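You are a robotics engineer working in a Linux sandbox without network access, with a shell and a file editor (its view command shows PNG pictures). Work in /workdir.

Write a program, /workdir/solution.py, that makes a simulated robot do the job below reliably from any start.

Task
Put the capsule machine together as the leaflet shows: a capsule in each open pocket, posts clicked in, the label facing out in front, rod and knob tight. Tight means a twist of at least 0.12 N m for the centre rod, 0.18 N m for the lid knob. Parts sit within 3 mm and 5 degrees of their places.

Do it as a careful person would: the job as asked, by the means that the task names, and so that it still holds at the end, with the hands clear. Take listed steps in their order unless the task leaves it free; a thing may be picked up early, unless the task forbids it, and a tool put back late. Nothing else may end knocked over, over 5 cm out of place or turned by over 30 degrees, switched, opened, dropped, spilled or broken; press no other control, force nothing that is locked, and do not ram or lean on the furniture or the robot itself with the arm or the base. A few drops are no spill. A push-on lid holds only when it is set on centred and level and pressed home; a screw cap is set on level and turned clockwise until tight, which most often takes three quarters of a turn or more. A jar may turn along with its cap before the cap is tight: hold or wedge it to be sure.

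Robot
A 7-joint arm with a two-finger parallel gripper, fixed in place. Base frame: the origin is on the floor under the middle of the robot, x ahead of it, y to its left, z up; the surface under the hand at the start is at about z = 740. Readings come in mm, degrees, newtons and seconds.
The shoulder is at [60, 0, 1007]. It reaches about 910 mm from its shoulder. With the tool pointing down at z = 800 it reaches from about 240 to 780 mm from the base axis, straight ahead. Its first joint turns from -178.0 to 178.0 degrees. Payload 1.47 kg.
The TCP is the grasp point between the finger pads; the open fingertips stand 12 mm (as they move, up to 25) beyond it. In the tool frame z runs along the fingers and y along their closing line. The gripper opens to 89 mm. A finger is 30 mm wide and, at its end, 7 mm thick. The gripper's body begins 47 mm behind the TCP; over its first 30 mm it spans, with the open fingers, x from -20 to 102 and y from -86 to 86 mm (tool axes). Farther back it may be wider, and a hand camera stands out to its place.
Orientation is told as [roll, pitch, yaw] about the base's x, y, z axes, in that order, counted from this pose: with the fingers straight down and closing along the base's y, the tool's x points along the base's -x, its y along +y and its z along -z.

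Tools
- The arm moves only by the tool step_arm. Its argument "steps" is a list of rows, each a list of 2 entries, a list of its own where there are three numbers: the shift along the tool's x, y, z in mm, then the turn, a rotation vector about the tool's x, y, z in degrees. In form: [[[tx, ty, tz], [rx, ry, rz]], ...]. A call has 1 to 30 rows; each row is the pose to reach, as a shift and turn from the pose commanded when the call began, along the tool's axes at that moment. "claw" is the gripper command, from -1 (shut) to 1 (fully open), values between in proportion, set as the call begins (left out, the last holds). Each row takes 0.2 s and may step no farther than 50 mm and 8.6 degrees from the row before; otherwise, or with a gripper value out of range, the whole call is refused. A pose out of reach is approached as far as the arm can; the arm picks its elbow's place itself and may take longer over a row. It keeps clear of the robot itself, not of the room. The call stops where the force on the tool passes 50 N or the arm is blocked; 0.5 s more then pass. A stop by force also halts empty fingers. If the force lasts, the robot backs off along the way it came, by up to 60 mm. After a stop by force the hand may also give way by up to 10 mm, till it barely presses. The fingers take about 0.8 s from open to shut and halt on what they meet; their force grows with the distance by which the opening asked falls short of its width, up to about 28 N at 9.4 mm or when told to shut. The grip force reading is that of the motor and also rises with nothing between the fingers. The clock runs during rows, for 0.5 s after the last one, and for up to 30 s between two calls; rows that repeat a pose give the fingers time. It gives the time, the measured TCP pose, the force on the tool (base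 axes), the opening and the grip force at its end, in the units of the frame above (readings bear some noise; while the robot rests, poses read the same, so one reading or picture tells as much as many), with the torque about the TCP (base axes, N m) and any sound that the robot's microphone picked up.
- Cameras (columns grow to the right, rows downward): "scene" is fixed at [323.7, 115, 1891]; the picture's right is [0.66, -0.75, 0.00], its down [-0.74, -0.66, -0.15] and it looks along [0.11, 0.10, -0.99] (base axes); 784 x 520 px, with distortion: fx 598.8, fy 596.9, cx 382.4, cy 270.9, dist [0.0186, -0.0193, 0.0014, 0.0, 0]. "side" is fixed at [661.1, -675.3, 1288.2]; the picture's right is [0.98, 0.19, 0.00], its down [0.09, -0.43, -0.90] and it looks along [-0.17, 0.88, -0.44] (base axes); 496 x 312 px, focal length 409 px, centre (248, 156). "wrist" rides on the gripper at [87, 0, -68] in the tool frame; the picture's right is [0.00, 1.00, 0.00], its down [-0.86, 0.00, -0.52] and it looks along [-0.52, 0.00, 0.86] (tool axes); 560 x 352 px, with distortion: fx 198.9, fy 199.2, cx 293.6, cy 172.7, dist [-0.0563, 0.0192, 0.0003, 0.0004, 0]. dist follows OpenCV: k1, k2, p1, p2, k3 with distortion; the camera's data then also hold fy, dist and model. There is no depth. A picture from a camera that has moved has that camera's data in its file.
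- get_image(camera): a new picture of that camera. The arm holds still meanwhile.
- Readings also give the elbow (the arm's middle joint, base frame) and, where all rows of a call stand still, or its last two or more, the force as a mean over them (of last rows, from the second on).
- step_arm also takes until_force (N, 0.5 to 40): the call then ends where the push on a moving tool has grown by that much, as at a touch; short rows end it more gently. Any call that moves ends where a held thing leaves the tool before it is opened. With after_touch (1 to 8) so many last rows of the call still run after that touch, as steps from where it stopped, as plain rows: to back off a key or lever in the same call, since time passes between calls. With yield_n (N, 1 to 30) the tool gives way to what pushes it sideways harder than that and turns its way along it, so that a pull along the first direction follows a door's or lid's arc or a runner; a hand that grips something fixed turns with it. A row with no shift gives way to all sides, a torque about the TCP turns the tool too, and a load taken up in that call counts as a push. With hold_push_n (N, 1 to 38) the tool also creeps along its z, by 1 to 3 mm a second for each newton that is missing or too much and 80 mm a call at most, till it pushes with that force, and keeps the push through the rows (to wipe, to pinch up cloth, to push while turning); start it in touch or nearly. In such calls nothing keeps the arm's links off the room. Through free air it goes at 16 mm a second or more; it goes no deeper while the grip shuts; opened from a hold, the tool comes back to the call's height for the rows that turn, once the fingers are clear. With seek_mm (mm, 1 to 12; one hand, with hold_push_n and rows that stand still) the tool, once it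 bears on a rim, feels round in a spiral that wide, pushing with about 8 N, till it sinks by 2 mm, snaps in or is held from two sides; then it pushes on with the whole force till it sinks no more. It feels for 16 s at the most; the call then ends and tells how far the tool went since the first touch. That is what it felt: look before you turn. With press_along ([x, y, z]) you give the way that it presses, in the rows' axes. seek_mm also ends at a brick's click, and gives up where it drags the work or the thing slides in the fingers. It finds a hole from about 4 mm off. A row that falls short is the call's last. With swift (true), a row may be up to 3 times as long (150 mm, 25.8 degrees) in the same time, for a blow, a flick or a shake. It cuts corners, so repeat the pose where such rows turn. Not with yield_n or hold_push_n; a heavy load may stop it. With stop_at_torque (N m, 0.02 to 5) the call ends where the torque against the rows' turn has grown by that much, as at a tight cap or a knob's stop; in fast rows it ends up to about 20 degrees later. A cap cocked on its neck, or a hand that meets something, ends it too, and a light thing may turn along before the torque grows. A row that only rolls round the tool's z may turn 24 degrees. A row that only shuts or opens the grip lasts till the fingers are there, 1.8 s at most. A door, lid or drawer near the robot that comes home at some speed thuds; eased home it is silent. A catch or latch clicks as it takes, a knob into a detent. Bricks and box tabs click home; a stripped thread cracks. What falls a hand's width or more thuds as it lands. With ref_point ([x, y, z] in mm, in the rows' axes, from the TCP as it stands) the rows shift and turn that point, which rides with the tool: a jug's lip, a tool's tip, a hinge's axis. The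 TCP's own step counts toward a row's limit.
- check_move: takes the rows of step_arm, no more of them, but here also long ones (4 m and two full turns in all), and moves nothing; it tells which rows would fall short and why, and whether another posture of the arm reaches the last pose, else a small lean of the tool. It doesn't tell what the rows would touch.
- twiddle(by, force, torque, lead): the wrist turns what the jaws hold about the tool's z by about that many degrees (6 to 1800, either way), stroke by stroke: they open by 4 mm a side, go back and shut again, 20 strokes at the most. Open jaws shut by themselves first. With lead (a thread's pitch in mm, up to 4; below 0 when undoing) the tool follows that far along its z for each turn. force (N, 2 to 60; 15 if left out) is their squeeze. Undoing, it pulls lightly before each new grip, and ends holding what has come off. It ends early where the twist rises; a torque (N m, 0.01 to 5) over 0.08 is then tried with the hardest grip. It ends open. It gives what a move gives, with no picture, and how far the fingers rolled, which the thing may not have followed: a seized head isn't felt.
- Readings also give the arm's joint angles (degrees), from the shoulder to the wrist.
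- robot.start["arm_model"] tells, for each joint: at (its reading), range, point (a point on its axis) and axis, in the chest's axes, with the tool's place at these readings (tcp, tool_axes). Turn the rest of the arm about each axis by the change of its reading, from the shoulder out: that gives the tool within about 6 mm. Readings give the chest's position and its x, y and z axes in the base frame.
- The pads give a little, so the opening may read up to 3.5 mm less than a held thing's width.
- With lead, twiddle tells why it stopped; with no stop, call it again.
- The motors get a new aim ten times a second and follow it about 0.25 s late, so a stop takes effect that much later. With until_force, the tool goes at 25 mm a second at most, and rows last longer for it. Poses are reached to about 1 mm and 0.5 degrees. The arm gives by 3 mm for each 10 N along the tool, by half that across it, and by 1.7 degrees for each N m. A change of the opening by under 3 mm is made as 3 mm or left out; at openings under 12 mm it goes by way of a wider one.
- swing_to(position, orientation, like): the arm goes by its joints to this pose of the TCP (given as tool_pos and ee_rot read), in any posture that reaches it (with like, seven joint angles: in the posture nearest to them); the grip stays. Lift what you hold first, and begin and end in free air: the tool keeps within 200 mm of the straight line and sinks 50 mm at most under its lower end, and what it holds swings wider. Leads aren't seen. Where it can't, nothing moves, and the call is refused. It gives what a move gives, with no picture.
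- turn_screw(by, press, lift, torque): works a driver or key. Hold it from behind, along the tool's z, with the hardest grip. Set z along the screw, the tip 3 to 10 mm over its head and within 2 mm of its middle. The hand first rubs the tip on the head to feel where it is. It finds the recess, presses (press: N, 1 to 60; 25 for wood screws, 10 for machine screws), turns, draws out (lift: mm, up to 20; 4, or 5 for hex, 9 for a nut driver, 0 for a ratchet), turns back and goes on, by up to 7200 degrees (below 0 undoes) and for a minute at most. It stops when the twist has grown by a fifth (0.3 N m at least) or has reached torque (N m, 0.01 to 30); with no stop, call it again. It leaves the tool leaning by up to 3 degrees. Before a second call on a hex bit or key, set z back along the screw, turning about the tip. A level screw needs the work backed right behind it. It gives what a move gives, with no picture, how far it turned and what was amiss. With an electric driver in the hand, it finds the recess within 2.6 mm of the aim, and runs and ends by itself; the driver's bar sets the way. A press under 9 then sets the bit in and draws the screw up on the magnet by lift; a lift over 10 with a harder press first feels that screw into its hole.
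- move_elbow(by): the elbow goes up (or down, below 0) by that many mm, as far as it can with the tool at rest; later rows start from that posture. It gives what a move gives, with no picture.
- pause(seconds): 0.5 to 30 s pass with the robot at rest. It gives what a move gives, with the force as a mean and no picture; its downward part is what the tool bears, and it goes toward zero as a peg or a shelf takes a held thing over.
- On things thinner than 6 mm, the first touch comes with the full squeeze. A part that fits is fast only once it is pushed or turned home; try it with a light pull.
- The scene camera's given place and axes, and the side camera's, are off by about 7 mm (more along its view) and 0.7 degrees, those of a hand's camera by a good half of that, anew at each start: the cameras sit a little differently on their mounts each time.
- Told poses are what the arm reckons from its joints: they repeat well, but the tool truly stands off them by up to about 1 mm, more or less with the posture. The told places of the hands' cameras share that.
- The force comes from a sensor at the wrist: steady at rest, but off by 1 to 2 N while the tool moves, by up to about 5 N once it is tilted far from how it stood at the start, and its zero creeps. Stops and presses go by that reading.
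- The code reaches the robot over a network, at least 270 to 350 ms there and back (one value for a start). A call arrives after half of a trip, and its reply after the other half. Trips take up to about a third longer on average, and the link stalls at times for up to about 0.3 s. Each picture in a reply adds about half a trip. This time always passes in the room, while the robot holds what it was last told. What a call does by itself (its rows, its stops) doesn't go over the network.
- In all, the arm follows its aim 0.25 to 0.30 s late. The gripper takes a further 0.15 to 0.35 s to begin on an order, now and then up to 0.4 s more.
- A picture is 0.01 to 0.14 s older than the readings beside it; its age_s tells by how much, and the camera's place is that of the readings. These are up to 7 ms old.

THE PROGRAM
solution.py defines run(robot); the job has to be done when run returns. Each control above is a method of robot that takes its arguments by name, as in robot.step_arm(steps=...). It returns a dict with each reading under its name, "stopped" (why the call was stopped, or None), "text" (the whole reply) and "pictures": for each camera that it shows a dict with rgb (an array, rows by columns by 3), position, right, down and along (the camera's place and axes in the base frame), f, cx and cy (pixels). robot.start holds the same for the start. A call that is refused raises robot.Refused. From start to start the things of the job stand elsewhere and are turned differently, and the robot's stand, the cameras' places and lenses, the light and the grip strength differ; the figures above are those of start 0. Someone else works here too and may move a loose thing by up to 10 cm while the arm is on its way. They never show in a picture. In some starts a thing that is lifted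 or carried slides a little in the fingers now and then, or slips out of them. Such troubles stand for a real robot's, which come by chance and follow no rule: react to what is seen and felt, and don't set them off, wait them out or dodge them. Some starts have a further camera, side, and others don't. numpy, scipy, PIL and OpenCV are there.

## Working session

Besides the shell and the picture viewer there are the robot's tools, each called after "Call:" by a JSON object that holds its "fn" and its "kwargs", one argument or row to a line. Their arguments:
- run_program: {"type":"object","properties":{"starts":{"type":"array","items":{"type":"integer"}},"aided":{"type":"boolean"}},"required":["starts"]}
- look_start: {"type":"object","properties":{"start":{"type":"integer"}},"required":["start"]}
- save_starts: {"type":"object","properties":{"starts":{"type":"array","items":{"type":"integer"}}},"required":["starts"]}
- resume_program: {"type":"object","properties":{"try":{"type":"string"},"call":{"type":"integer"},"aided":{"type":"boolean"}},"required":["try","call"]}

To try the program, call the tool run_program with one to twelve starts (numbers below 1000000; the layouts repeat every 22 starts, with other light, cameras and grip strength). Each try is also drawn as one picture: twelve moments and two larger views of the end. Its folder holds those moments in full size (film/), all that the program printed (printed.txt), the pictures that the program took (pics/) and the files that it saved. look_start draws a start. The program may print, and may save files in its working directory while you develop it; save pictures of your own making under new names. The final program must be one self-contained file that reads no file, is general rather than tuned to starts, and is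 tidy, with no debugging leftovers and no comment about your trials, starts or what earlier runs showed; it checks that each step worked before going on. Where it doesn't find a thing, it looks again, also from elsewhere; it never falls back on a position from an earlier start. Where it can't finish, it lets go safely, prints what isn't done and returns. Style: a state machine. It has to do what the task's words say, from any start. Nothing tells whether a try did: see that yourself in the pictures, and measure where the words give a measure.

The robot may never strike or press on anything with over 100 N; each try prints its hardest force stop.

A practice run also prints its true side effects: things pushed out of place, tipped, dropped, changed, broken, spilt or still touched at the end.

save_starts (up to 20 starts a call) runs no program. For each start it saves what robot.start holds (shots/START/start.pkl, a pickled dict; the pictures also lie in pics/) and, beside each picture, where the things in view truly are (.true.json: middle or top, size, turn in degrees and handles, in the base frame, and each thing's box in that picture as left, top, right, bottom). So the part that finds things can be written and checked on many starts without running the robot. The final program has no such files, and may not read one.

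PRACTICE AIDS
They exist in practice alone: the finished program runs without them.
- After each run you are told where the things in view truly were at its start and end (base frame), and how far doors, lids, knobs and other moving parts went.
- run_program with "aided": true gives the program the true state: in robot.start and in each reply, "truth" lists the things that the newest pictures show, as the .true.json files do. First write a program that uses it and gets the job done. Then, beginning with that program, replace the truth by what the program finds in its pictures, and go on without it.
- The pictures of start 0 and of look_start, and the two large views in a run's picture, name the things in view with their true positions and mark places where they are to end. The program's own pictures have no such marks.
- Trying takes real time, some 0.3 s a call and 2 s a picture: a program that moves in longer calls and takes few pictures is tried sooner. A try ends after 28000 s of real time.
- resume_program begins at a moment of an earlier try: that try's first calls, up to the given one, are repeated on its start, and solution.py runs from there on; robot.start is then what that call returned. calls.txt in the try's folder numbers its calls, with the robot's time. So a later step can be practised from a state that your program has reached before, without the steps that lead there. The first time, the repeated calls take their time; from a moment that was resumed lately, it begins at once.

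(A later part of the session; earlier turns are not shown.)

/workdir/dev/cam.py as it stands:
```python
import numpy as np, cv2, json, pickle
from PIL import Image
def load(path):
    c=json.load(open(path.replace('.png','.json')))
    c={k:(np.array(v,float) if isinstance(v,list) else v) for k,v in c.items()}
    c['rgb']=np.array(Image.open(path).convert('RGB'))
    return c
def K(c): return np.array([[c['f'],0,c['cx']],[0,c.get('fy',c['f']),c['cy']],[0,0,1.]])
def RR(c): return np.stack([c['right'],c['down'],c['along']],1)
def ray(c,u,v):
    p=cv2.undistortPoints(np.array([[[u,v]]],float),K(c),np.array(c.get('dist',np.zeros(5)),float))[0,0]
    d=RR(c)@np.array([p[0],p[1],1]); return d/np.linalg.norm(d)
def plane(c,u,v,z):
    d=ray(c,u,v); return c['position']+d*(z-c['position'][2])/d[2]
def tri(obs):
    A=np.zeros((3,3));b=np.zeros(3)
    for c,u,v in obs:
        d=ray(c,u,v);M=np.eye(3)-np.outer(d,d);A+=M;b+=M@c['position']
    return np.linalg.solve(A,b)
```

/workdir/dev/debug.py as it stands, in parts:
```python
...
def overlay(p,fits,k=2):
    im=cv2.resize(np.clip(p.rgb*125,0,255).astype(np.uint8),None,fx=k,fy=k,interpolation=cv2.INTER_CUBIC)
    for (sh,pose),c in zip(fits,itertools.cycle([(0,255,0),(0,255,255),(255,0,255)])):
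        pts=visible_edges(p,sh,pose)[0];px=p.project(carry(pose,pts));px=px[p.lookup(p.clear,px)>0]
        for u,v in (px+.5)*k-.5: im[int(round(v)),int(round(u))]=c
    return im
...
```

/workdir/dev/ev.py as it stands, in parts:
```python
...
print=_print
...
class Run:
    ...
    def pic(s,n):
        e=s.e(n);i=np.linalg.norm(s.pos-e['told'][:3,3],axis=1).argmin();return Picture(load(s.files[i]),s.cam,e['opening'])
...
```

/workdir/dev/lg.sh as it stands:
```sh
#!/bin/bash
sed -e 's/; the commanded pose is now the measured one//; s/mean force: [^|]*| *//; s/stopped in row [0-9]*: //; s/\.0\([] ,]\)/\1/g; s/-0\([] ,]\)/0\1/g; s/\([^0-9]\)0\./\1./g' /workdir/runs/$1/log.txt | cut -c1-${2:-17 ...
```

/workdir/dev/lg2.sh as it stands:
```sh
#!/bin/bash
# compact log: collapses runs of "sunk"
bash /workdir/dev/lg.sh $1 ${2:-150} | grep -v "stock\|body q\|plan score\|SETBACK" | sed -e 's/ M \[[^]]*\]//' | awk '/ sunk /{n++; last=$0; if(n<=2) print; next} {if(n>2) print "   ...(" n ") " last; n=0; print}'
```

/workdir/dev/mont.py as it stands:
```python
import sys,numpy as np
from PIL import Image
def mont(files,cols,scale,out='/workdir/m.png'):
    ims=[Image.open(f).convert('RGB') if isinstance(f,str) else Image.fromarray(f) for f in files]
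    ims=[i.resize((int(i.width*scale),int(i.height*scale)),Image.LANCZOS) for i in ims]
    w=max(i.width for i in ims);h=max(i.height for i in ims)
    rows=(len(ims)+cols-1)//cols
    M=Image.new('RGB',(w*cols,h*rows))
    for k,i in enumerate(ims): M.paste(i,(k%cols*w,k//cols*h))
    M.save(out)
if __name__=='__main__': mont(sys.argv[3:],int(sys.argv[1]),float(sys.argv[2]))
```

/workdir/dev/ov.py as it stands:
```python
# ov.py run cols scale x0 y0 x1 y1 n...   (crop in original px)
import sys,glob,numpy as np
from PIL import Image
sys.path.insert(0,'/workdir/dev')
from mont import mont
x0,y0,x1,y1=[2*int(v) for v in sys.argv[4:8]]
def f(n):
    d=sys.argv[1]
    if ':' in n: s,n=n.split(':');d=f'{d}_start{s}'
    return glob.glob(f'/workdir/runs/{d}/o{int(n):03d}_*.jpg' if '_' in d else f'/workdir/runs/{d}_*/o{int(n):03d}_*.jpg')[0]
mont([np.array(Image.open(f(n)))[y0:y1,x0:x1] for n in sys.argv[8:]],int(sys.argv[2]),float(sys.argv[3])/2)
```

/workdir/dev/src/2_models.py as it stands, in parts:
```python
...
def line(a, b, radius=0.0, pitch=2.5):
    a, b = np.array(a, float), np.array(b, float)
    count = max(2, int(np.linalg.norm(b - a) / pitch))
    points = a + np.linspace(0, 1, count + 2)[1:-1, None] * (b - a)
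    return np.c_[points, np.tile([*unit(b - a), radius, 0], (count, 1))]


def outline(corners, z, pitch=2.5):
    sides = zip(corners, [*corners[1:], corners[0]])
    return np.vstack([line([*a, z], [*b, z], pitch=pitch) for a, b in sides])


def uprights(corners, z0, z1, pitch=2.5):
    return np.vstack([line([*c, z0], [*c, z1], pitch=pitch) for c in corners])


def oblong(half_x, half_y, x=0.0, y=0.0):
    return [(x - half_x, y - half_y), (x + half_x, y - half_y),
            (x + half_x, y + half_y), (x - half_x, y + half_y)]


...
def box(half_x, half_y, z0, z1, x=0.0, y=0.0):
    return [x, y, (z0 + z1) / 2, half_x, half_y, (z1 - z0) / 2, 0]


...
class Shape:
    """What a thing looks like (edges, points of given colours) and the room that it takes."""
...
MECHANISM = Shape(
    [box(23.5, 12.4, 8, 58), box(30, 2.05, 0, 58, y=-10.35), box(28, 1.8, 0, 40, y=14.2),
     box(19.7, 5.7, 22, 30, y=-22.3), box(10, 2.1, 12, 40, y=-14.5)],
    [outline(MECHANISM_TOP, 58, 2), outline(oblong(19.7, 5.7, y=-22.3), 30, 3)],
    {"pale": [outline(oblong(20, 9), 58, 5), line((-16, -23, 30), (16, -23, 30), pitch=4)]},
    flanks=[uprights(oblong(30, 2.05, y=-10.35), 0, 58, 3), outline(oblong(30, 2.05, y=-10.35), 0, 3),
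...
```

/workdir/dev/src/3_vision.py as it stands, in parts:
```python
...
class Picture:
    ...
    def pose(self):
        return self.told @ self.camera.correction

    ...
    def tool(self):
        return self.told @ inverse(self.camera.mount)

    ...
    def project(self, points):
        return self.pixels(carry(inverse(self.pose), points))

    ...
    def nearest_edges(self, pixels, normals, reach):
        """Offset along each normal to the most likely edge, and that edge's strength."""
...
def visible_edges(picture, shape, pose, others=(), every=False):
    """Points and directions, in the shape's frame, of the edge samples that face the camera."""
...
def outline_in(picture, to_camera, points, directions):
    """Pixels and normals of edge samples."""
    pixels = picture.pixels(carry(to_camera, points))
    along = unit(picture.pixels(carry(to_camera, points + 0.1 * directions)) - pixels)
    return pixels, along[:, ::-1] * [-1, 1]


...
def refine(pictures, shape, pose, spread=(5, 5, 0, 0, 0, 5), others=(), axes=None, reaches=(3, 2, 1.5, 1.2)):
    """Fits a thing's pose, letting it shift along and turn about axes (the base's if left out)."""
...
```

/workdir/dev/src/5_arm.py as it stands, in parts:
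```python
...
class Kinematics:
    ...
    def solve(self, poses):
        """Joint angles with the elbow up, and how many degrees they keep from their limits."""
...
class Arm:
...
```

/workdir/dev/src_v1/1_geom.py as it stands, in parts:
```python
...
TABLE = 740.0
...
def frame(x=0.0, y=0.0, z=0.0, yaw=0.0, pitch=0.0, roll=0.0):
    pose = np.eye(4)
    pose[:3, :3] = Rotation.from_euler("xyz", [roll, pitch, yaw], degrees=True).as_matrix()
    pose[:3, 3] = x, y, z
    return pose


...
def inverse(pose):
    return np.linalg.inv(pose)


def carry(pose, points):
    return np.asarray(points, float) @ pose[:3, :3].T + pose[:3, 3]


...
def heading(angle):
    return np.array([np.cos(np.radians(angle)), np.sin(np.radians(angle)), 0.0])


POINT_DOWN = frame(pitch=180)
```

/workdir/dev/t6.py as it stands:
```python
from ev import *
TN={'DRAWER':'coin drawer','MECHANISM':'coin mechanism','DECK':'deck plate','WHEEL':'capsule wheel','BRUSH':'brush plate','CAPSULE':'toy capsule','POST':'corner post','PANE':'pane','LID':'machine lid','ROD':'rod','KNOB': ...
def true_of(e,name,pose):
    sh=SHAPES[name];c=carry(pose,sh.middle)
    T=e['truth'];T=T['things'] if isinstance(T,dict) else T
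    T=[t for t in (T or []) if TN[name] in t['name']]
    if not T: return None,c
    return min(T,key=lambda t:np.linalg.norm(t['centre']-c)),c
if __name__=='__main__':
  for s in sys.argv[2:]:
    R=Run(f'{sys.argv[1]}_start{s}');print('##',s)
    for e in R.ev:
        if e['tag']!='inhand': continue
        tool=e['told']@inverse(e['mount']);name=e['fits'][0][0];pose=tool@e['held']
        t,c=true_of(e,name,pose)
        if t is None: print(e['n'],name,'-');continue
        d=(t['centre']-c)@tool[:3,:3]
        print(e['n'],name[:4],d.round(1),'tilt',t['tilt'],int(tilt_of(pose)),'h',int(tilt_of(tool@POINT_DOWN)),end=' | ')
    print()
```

View /workdir/m.png

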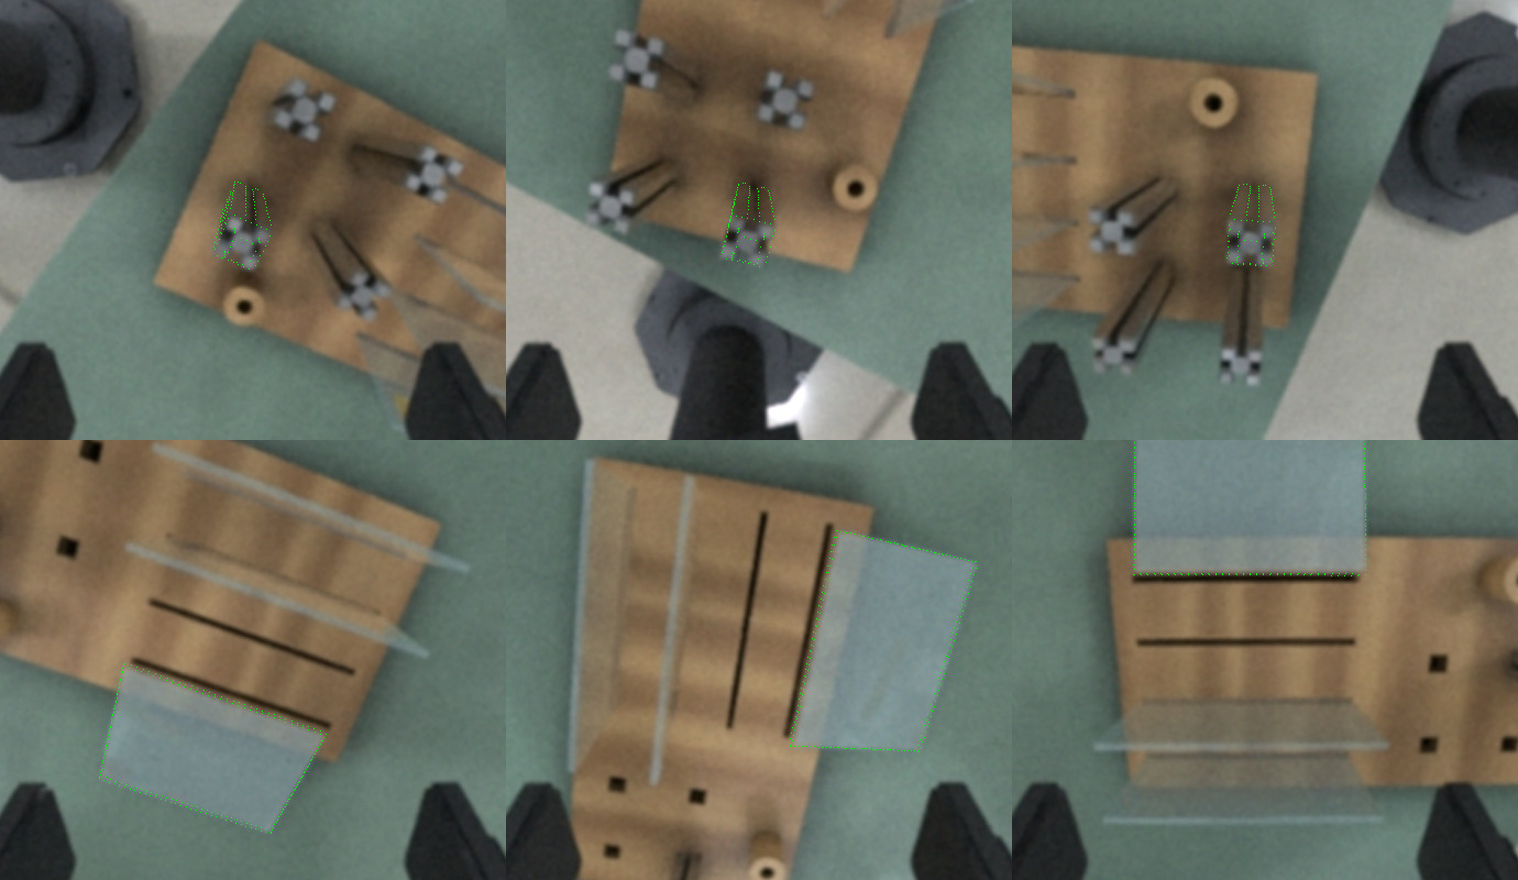

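```bash
cd /workdir; bash dev/lg2.sh 015_start12 130 | sed -n '/=== post 1/,/=== front/p;/=== lid knob/,$p' | grep -v "heard: snap\| press F\| grip w\|! twiddle\| top "; echo; echo "#### 18"; bash dev/lg2.sh 015_start18 130 | sed -n '/=== post 3/,/=== post 4/p;/=== plain pane 2/,/=== plain pane 3/p;/=== lid/,$p' | grep -v "heard: snap\| press F\| grip w\|! twiddle"
```

```text
420@911 === post 1
424@916 close q .42 change [-1.7 1.1 0 / 0 0 0] at [167.4 496.7 750 / 0 0 -145.2]
post 1: it is not where it was seen
436@937 search [('[315.3 506.4 775.9 / 99.6 21.1 124.4]', (.55)), ('[315.3 506.4 775.9 / -99.6 -21.1 -55.6]', (.55)), ('[315.6 506
post 1: there is no way to grip it
449@970 search [('[427.9 228.6 906.3 / -174.7 4.5 -135.3]', (.47)), ('[427.9 228.6 906.3 / 174.7 -4.5 44.7]', (.47)), ('[420.7 236
post 1: there is no way to grip it
461@1001 search [('[163.5 500 872.8 / 179.9 -.3 34.5]', (.68)), ('[163.4 500.1 872.5 / 179.8 -.2 34.6]', (.67)), ('[163.4 500.1 87
468@1021 close q .54 change [.4 1 0 / .5 -.1 -3] at [164.4 499.3 872.8 / -179.6 -.1 37.5]
post 1: it found no way there; nothing moved
480@1042 inhand q .56 [-.9 -.4 .2 / 0 .4 -.1] slid q .60 [-1.7 -.1 5.1 / 0 -3.8 -.1] w 18.1
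482@1048 sunk [-.2 .2 -.1 / .1 .1 .1] F [-.3, -.2, .4]
post 1: it was put down for a new grip
485@1053 SKIPPED post 1
485@1053 === post 2
491@1064 close q .52 change [-.4 1.1 0 / 0 0 -.3] at [211.5 527.4 750 / 0 0 -145.5]
500@1082 inhand q .95 [-.4 0 -.1 / 0 .2 0] slid q 1.00 [5.6 -.1 -4.7 / 0 4.5 0] w 18.1
502@1088 sunk [-.2 .2 1.1 / 0 0 .2] F [-.4, 0, .4]
506@1093 placed q 1.00 [-.2 -.1 2 / 0 0 .2]
519@1115 === post 3
525@1124 close q .47 change [-1.4 1.6 0 / 0 0 .4] at [181.2 572.7 750 / 0 0 -144.8]
post 3: it is not where it was seen
537@1144 search [('[177.9 576.2 871.2 / 179.8 .1 34.1]', (.57)), ('[177.8 576.2 870.7 / -179.7 0 -145.7]', (.52)), ('[177.8 576.2 
post 3: there is no way to grip it
550@1182 search [('[178.1 575.8 871.3 / -179.7 0 34.7]', (.56)), ('[178.1 575.7 871.3 / -179.6 0 34.1]', (.56)), ('[178.1 575.7 87
post 3: there is no way to grip it
563@1221 search [('[177 576.2 872 / 179.5 -.4 35.6]', (.59)), ('[177.1 576.2 871.7 / -179.8 .4 -144.8]', (.58)), ('[177.1 576.2 87
post 3: there is no way to grip it
563@1221 SKIPPED post 3
563@1221 === post 4
567@1241 close q .97 change [-2.7 .4 0 / 0 0 .3] at [132.8 544.2 750 / 0 0 -54.8]
576@1256 inhand q 1.00 [-.4 -.3 -.2 / 0 0 0] slid q 1.00 [.1 -.3 -.7 / 0 -.5 0] w 18.1
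578@1262 sunk [0 0 1.2 / 0 -.1 0] F [-.3, .3, .4]
582@1267 placed q 1.00 [-.5 .2 2 / 0 0 0]
593@1287 === front pane
699@1497 === lid knob
702@1503 close q .87 change [-.1 -.6 0 / 0 0 0] at [595.1 44.2 740 / 0 0 165]
711@1518 inhand q .80 [-.5 -.1 -.2 / 0 -.1 0] slid q .85 [-.8 -.2 0 / 0 -.5 0] w 27.6
713@1523 sunk [-.2 .4 11.3 / 0 -.1 -.1] F [-.5, -.1, 0]
715@1526 sunk [.8 -.2 10.3 / 0 -.1 -.1] F [-.8, -.4, -.5]
   ...(6) 723@1540 sunk [1.7 0 3.1 / 0 -.2 -.1] F [-.4, 0, 0]
727@1545 placed q .84 [-.7 -2.9 1.7 / 0 0 0]
737@1628 twiddle 988.6 fingers rolled: 900 | strokes: 7
738@1654 twiddle 988.1 fingers rolled: 177 | strokes: 4 | stopped: the twist at the wrist rose to the torque asked for
776@1716 torques [.11, .23, .26, .25, .33, .27, .19, .27, .34, .35, .38, .37, .23, .37, .36, .29, .33, .29, .27, .27, .23, .25, .2
lid knob: it is not tight yet
790@1739 search [('[495.4 565.9 761.1 / 19.5 48.4 89.7]', (.56)), ('[496.7 564.7 761.7 / -18.3 -50.2 -89.4]', (.55)), ('[489 573.2
797@1769 close q .29 change [-6.4 -.1 6.7 / 4.4 -8 -.6] at [502 572.5 761 / 41.4 -48.7 -165.5]
lid knob: it is not where it was seen
809@1790 search [('[536.2 125 798.3 / -87.9 -10 -127.3]', (.42)), ('[536.8 121.2 787.8 / -82.5 -10 -127.1]', (.36)), ('[536.5 125.
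814@1816 close q .45 change [.1 -5.3 -1 / -1.3 1.9 0] at [532.2 121.3 798.2 / -20.6 89.9 -56.2]
lid knob: it is not where it was seen
826@1838 search [('[697.5 387.6 753 / -76.1 -5 -41.7]', (.38)), ('[505.3 263.8 958.9 / .8 0 -47.3]', (.36)), ('[534.5 124.9 804.3 
lid knob: there is no way to grip it
826@1838 SKIPPED lid knob
The capsule machine is assembled.
END calls 827 clock 1854 cpu 178

#### 18
331@781 === post 3
337@791 close q .98 change [-.2 -.1 0 / 0 0 -.1] at [200.5 592.4 750 / 0 0 -59.3]
346@807 inhand q .95 [-.6 .1 -.1 / 0 .1 0] slid q .95 [-4.3 -.1 2.4 / 0 -3.3 0] w 17.9
348@813 sunk [-.2 -.5 .9 / -.1 -.1 .1] F [-.3, .2, 1.1]
352@819 placed q .91 [.5 -.6 0 / 0 0 .5]
post 3: it cannot be reached in its place
366@841 placed q .86 [.7 -.6 2 / 0 0 -.2]
post 3: it cannot be reached in its place
381@865 placed q .90 [.5 -.3 2 / 0 0 -.3]
post 3: it cannot be reached in its place
395@888 placed q .86 [.6 -.6 2 / 0 0 .3]
post 3: it cannot be reached in its place
395@888 SKIPPED post 3
395@888 === post 4
471@1035 === plain pane 2
477@1046 close q .76 change [.1 2.4 0 / 5 0 -.2] at [318.4 629.2 748 / 5 0 30.6]
487@1069 inhand q .59 [.2 .3 0 / -.1 .1 0] slid q .63 [4.4 -.1 7.8 / 0 -10.2 0] w 2.7
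490@1081 sunk [-.2 .3 -.3 / 0 0 .1] F [-.3, .2, 1.3]
494@1087 placed q .43 [-.3 -1.2 0 / 0 0 1.5]
plain pane 2: it does not show in its place
506@1109 placed q .83 [1.4 -.4 0 / 0 0 .3]
506@1109 === plain pane 3
528@1155 === lid
532@1163 close q 1.00 change [-.5 .9 0 / 0 0 -.1] at [920.6 113.7 740 / 0 0 136.2]
541@1182 inhand q .87 [-.7 .2 .7 / -.2 .1 .2] slid q .89 [-.7 .2 .8 / -.3 .1 .3] w 38.6
543@1190 sunk [-.5 0 3.8 / -.3 -.1 .3] F [-.4, -.1, -.2]
545@1193 sunk [.8 -.2 6.1 / .3 .2 -.2] F [.1, -.3, .7]
   ...(13) 567@1230 sunk [-1.2 .1 6.9 / .2 .3 .1] F [.1, .2, .7]
lid: it does not go in
569@1232 inhand q .42 [-.4 -.2 0 / 0 .1 .1] slid q .50 [3.8 .1 -5.4 / 0 -4.8 0] w 38.2
571@1239 sunk [.4 .5 6.9 / 0 -.4 -.3] F [-.2, -.2, .4]
573@1243 sunk [.8 -.3 7 / -.1 .1 .2] F [-.1, .4, .4]
   ...(25) 619@1322 sunk [-1.2 -.1 7.2 / .1 .1 -.2] F [-1.6, .8, -.8]
lid: it does not go in
623@1330 inhand q .32 [-.7 .3 0 / 0 -.1 0] slid q .38 [5.9 .5 -5.2 / 0 -7.3 .1] w 37.8
625@1337 sunk [.2 -.5 -.8 / -.1 .1 -.1] F [0, .5, .4]
lid: it was put down for a new grip
641@1366 search [('[920.4 114.6 740 / 0 0 41.1]', (.96)), ('[575.8 352.1 931.8 / .2 1.1 -37.8]', (.01))]
643@1373 close q .99 change [.1 .1 0 / 0 0 0] at [920.3 114.6 740 / 0 0 131.1]
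652@1395 inhand q .92 [-.1 0 .3 / .3 -.1 -.3] slid q .94 [-.2 .1 .3 / .4 0 -.4] w 38.2
655@1405 sunk [-.2 .2 .1 / -.4 -.1 -.1] F [-.5, .1, .2]
659@1410 placed q .95 [-.2 -.5 0 / 0 0 .7]
659@1410 === lid knob
663@1420 close q .80 change [-.1 -.4 0 / 0 0 0] at [560.4 85.9 740 / 0 0 -165]
672@1437 inhand q .78 [-.5 .2 -.1 / 0 0 0] slid q .84 [-3 .3 2.2 / 0 -1.9 0] w 27.7
674@1442 sunk [-.1 -.5 10.7 / 0 -.1 .1] F [-.7, -.7, .4]
676@1446 sunk [1 -.7 3.5 / 0 -.1 .1] F [0, .3, .6]
677@1509 twiddle 988.3 fingers rolled: 900 | strokes: 7
685@1553 top -.6 F [.3, -.2, .9]
709@1593 torques [.01, .24, .22, .19, .18, .16, .12, .09, .07, .08, .05, .04, -.02, -.05, -.07, .27, .43, .56] -> .47
lid knob: tight at .47 N m
The capsule machine is assembled.
END calls 712 clock 1598 cpu 61
```

```bash
cd /workdir; python3 dev/ov.py 015 4 2.6 220 100 370 250 12:424 12:525 12:491 11:390 11:399 11:427 11:481 12:500
```

```text
(no output)
```

View /workdir/m.png

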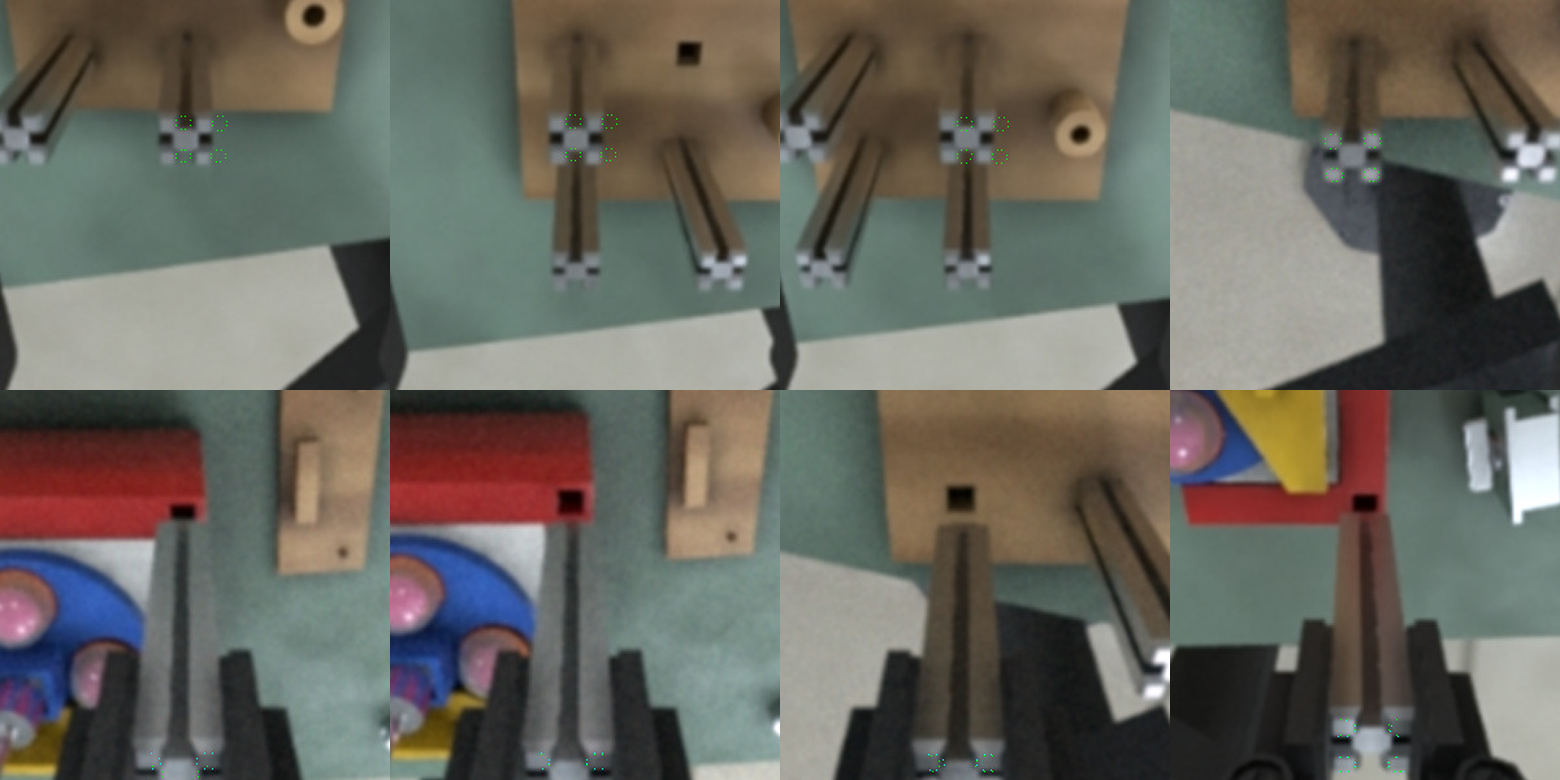

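```bash
cd /workdir; bash dev/lg2.sh 015_start8 125 | sed -n '/=== front/,/=== lid$/p' | grep -v "inhand\| grip w"; echo "#### 15"; bash dev/lg2.sh 015_start15 125 | sed -n '/=== post 4/,/=== front/p;/=== plain pane 3/,/=== lid$/p' | grep -v "heard: snap\| press F\| grip w\|! twiddle"; cd dev; python3 - <<'E'
from ev import *
for s in (8,11,12,15,18):
    R=Run(f'015_start{s}');last=None
    for e in R.ev:
        T=e['truth'];T=T['things'] if isinstance(T,dict) else T
        b=[(t['centre'],t['yaw']) for t in T or [] if t['name']=='machine body']
        if b and b[0]!=last: last=b[0];print(s,e['n'],e['part'],last[0][:2],last[1],end=' | ')
    print()
E
```

```text
667@1339 === front pane
671@1345 close q .74 change [1.3 .8 0 / 4.6 0 -.2] at [311.5 525.3 748 / 4.6 0 30.9]
676@1356   ! step_arm the held thing left the tool
front pane: it slipped out of the fingers
691@1381 search [('[162.8 301.3 837.3 / 175.4 -.4 -44.9]', (.55)), ('[158.7 296.2 738.6 / 3.4 0 135.1]', (.48)), ('[158.6 296
front pane: there is no way to grip it
703@1414 search [('[480.3 227.9 810.7 / 105.5 80.6 64.4]', (.5)), ('[442.7 262.2 808.9 / -95.2 -80.8 -126.2]', (.49)), ('[505
front pane: there is no way to grip it
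715@1449 search [('[444.1 294.1 808.1 / -99 84 -52.3]', (.56)), ('[444.8 289.9 805.5 / -55.2 85.1 -7]', (.51)), ('[303.3 527.
front pane: there is no way to grip it
715@1449 SKIPPED front pane
715@1449 === plain pane 1
719@1471 close q .90 change [-1.7 -1 0 / -5 0 -.4] at [292.1 558.2 748 / -5 0 -149.2]
plain pane 1: the fingers ran into something
737@1502 search [('[304.2 555.6 847.1 / 146.1 -.6 31]', (.6)), ('[326.4 504.6 765.3 / 33.9 .9 -148.9]', (.58)), ('[306.5 537.
plain pane 1: there is no way to grip it
749@1533 search [('[445.4 259.6 808.2 / 102.5 80.5 61.7]', (.52)), ('[483.5 217.1 846.3 / -170.7 .3 -41.5]', (.45)), ('[442.2
plain pane 1: there is no way to grip it
761@1570 search [('[481.5 240.8 848.6 / -179.4 -5.6 -41.9]', (.56)), ('[502 209.3 813.7 / -125.2 80.7 10.8]', (.54)), ('[443 
plain pane 1: there is no way to grip it
761@1570 SKIPPED plain pane 1
761@1570 === plain pane 2
765@1589 close q .89 change [-2.2 -1.1 0 / -5.1 0 -.3] at [272.9 591 748 / -5.1 0 -149.2]
778@1619 sunk [.7 .3 -.3 / .1 -.2 0] F [-7.1, -5, 10.6]
782@1625 placed q 1.00 [.7 -.2 0 / 0 0 .4]
782@1625 === plain pane 3
788@1636 close q .47 change [-1 -1.9 0 / -4.6 0 1.4] at [251.7 623.6 748 / -4.6 0 -147.5]
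plain pane 3: it is not where it was seen
800@1656 search [('[314.1 494.2 743.9 / 19.5 -2.5 -148.2]', (.59)), ('[307.1 557 845.8 / 146.3 .5 30.8]', (.57)), ('[300.8 52
804@1678 close q .48 change [-1.3 -1.8 -.9 / -.7 .1 .2] at [314.4 496 742.4 / 18.8 -2.5 -147.9]
plain pane 3: it is not where it was seen
817@1700 search [('[303.2 489.3 765.9 / 34.7 2.7 -148.5]', (.6)), ('[268.5 534.3 847.4 / -145.3 1.8 -149]', (.58)), ('[268.5 
821@1718 close q .49 change [.3 -1.4 -.4 / -.6 -1.5 .7] at [302.5 489.9 764.8 / 34.1 1 -148.8]
plain pane 3: it is not where it was seen
833@1737 search [('[296.1 551.2 847.7 / 144.9 .4 31.7]', (.65)), ('[325.2 501.9 766.9 / 35.1 -.1 -150.1]', (.65)), ('[292.6 5
plain pane 3: there is no way to grip it
833@1737 SKIPPED plain pane 3
833@1737 === lid
#### 15
623@1247 === post 4
627@1252 close q .98 change [-1.6 1.8 0 / 0 0 -.3] at [219.4 541.3 750 / 0 0 -141.9]
634@1265   ! swing_to heard: thud | stopped: the held thing left the tool
post 4: it slipped out of the fingers
654@1295 placed q .03 [-1.1 -.6 2 / 0 0 .4]
654@1295 search [('[395.7 337.6 749.8 / -89.8 -2.3 81.9]', (.95)), ('[395.8 337.7 749.6 / -89.8 -2.2 82]', (.94)), ('[395.8 3
660@1313 close q .74 change [-.2 -.1 -.3 / -.1 .3 -.3] at [396 337.7 750 / -92.5 87.4 79.6]
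669@1330 inhand q .00 [0 0 0 / 0 0 0] slid q .63 [1 -.2 8.8 / 0 16.3 .2] w 17.8
671@1336 sunk [0 .5 11.3 / .1 .2 -.2] F [.2, .4, 1]
673@1339 sunk [.5 -.6 12.2 / 0 -.3 .4] F [0, -.2, 1]
   ...(25) 719@1411 sunk [-2.6 .9 10.4 / -.2 .2 0] F [0, .6, .7]
post 4: it does not go in
721@1412 inhand q .00 [0 0 0 / 0 0 0] slid q .76 [1 .1 -8.2 / 0 -16.3 0] w 17.8
post 4: the machine is not where it was
725@1421 inhand q .75 [0 0 0 / 0 0 0] slid q .77 [0 0 0 / 0 0 0] w 17.8
727@1427 sunk [.5 -.3 -.1 / -.1 -.1 0] F [.1, -.1, -.4]
post 4: it was put down for a new grip
730@1432 SKIPPED post 4
730@1432 === front pane
797@1563 === plain pane 3
803@1572 close q .42 change [-1 4.8 0 / -.1 0 1] at [353.5 652.7 748 / -.1 0 -140.6]
plain pane 3: it is not where it was seen
815@1591 search [('[285.4 510.8 762.7 / 88.3 -.8 130]', (.62)), ('[361.5 574.5 765.8 / 92 1 -49.9]', (.61)), ('[361.4 574.2 7
plain pane 3: there is no way to grip it
828@1625 search [('[285.5 510.3 763.1 / 89.3 -1.8 129.6]', (.63)), ('[285.3 510.7 763 / -89.5 1.4 -50.7]', (.63)), ('[285.4 5
plain pane 3: there is no way to grip it
840@1656 search [('[286.3 631.8 770.6 / 88 7.1 40.1]', (.62)), ('[286.3 631.8 770.6 / -88 -7.1 -139.9]', (.62)), ('[350.4 556
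plain pane 3: there is no way to grip it
840@1656 SKIPPED plain pane 3
840@1656 === lid
8 16 coin drawer [552.0, 287.0] -132.0 | 8 311 capsule 2 [551.0, 287.0] -132.0 | 8 543 post 1 [552.0, 287.0] -132.0 | 
11 16 coin drawer [548.0, 325.0] -139.0 | 11 274 post 1 [548.0, 324.0] -139.0 | 11 390 post 4 [548.0, 325.0] -139.0 | 11 620 plain pane 3 [548.0, 324.0] -139.0 | 
12 16 coin drawer [503.0, 262.0] -47.0 | 
15 16 coin drawer [505.0, 230.0] 56.0 | 
18 16 coin drawer [564.0, 348.0] -39.0 | 18 274 post 1 [563.0, 348.0] -39.0 | 18 623 lid [564.0, 348.0] -39.0 | 
```

```bash
cd /workdir; python3 dev/ov.py 015 3 1.8 150 40 440 270 8:689 8:691 8:788 15:801 15:803 11:533
```

```text
(no output)
```

View /workdir/m.png

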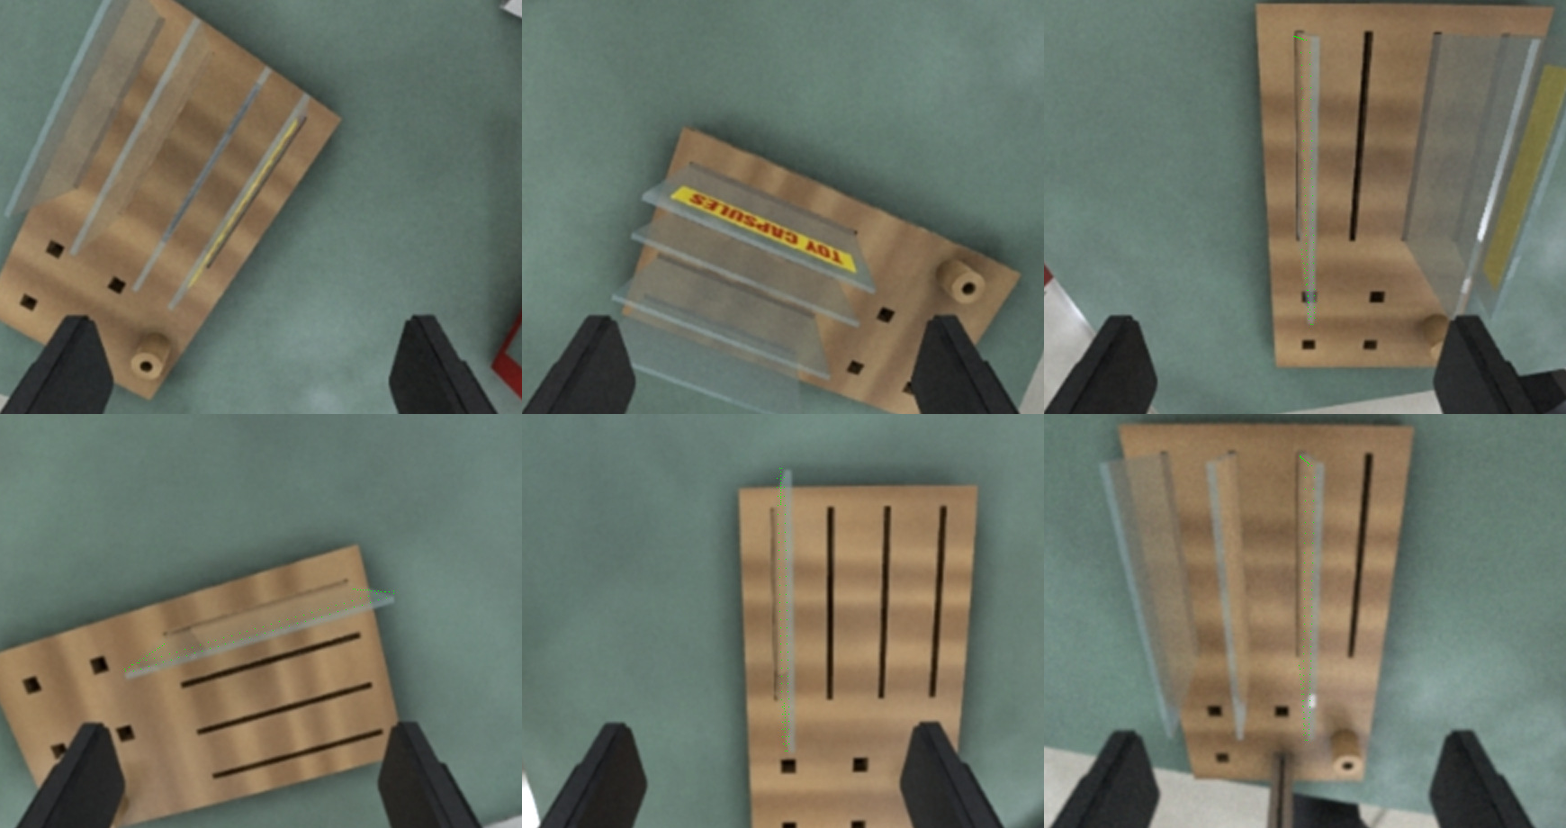

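```bash
cd /workdir/dev
python3 - <<'E'
from ev import *
st=pickle.load(open('../shots/9/start.pkl','rb'))
class Rb: start=st
arm=Arm(Rb);k=arm.kinematics
for r,h,p in ((410,430,38),(470,430,38),(470,470,38),(490,450,34),(460,450,31),(500,440,31)):
    eye=k.shoulder+r*heading(0);pose=frame(*eye[:2],TABLE+h,180,p)@POINT_DOWN@frame(*-arm.camera.mount[:3,3])
    print(r,h,p,k.solve([pose]))
R=Run('015_start8');ims=[]
for n in (34,50,52,54):
    p=R.pic(n);e=R.e(n);pose=e['fits'][0][1];u,v=p.project(carry(pose,[0,0,35])).astype(int)
    ims.append(overlay(p,[(MECHANISM,pose)],4)[4*(v-48):4*(v+48),4*(u-48):4*(u+48)])
mont(ims,4,1)
E
```

```text
410 430 38 (array([[ -0.03, -46.81,   0.  , 155.22,   0.04,  33.6 ,  -0.08]]), array([21.6]))
470 430 38 (array([[ -0.02, -32.28,   0.  , 146.78,   0.04,  27.5 ,  -0.07]]), array([15.5]))
470 470 38 (array([[ -0.02, -33.55,   0.  , 141.05,   0.03,  34.51,  -0.06]]), array([22.51]))
490 450 34 (array([[ -0.02, -28.45,   0.  , 138.05,   0.02,  36.4 ,  -0.05]]), array([24.4]))
460 450 31 (array([[ -0.02, -34.38,   0.  , 140.16,   0.02,  43.23,  -0.06]]), array([31.23]))
500 440 31 (array([[ -0.02, -25.72,   0.  , 135.64,   0.02,  39.08,  -0.05]]), array([27.08]))
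```

View /workdir/m.png

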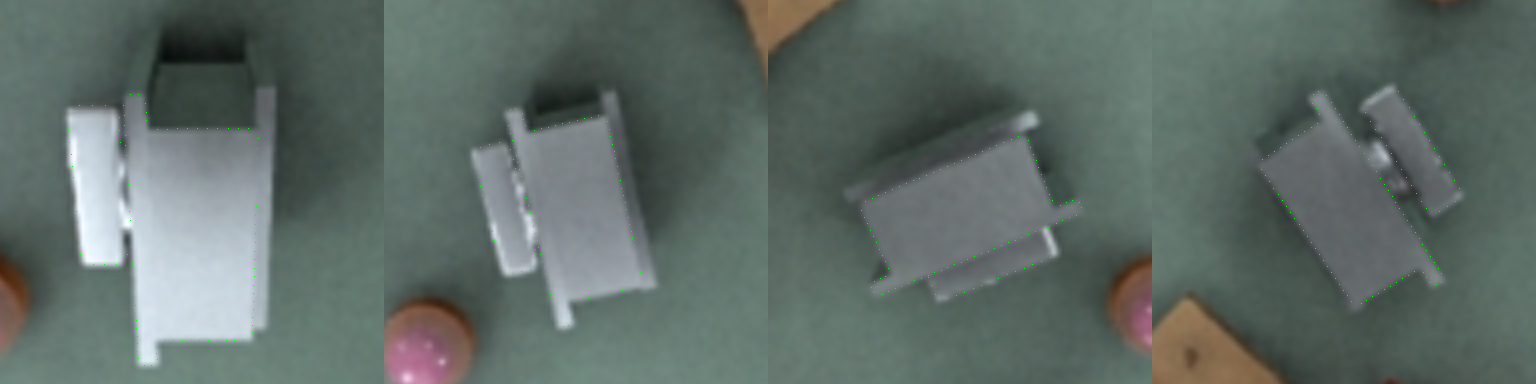

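```bash
cd /workdir/dev; python3 - <<'E'
from ev import *
for s in (8,11,18):
    R=Run(f'015_start{s}');es=[e for e in R.ev if e['part']=='coin mechanism' and e['tag']=='search'][:3]
    ps=[R.pic(e['n']) for e in es];pose=es[0]['fits'][0][1]
    out=[]
    for h in (40,44,47,50,53):
        sh=Shape(MECHANISM.solids[:2],[line((-30,16.4,h),(30,16.4,h)),line((-30,12.4,h),(-30,16.4,h),pitch=.5),line((30,12.4,h),(30,16.4,h),pitch=.5)])
        p,q=refine(ps,sh,pose,(1,1,3,0,0,0),axes=pose,reaches=(1.5,1.2,1.2));d=(inverse(pose)@p)[:3,3];out.append((h,(d+[0,16.4,h]).round(1).tolist(),round(float(q),2)))
    print(out)
# post flanks in hand
for s,n in ((11,337),(11,367),(12,500),(18,313),(15,575),(8,586)):
    R=Run(f'015_start{s}');p=R.pic(n);e=R.e(n);pose=e['fits'][0][1];o=[]
    for hw in (7.5,8,8.5,9,9.5):
        sh=Shape([box(7,7,12,112)],[uprights(oblong(hw,hw),14,80,4)]);pts,d=visible_edges(p,sh,pose);px,nm=outline_in(p,inverse(p.pose)@pose,pts,d);m,st=p.nearest_edges(px,nm,2);o.append(round(float(np.median(abs(m))),2))
    g=[]
    for hw in (1.5,1.8,2.1,2.4,2.7):
        sh=Shape([box(8.5,8.5,12,112)],[uprights([*oblong(9,hw),*oblong(hw,9)],14,80,4)]);pts,d=visible_edges(p,sh,pose);px,nm=outline_in(p,inverse(p.pose)@pose,pts,d);m,st=p.nearest_edges(px,nm,1.5);g.append(round(float(np.median(abs(m))),2))
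    z=[]
    for h in (8,10,12,14,16):
        sh=Shape([box(8.5,8.5,h,112)],[outline(oblong(9,9),h,1)]);pts,d=visible_edges(p,sh,pose);k=abs((d@pose[:3,:3].T)@p.tool[:3,1])>.5;px,nm=outline_in(p,inverse(p.pose)@pose,pts[k],d[k]);m,st=p.nearest_edges(px,nm,3);z.append(round(float(np.median(m*np.sign(nm[:,1]))),2))
    print(s,n,o,g,z)
E
```

```text
[(40, [0.2, 16.3, 40.5], 0.74), (44, [0.2, 16.2, 40.7], 0.75), (47, [0.2, 16.2, 40.9], 0.75), (50, [-0.2, 16.3, 49.6], 0.56), (53, [2.0, 16.3, 48.8], 0.65)]
[(40, [-0.5, 15.3, 37.3], 0.7), (44, [1.4, 16.3, 44.9], 0.59), (47, [-1.8, 16.3, 45.5], 0.59), (50, [-1.8, 16.3, 45.7], 0.59), (53, [-1.8, 16.3, 46.1], 0.58)]
[(40, [1.4, 16.1, 41.2], 0.53), (44, [-1.6, 16.1, 43.9], 0.66), (47, [-1.6, 16.0, 44.2], 0.64), (50, [-1.6, 16.0, 44.4], 0.67), (53, [-1.5, 16.4, 51.7], 0.48)]
11 337 [1.53, 1.51, 0.9, 0.86, 1.0] [0.34, 0.2, 0.23, 0.37, 1.05] [1.51, 0.71, -0.22, -1.15, -2.1]
11 367 [1.67, 1.26, 0.81, 0.66, 0.94] [0.43, 0.25, 0.23, 0.51, 1.01] [1.86, 1.2, 0.27, -0.65, -1.6]
12 500 [1.56, 1.71, 1.2, 0.78, 1.16] [1.19, 0.91, 1.02, 1.09, 1.25] [0.77, -0.07, -0.92, -1.77, -2.65]
18 313 [1.65, 1.44, 0.84, 0.43, 0.51] [0.36, 0.29, 0.39, 0.28, 0.4] [1.06, 0.19, -0.69, -1.51, -2.4]
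15 575 [0.62, 0.83, 1.0, 0.83, 0.73] [0.74, 0.58, 0.5, 0.55, 0.74] [0.23, -0.6, -1.5, -2.41, -2.27]
8 586 [0.88, 1.48, 1.31, 0.62, 0.88] [0.65, 0.45, 0.43, 0.61, 0.76] [0.28, -0.65, -1.56, -2.52, -0.28]
```

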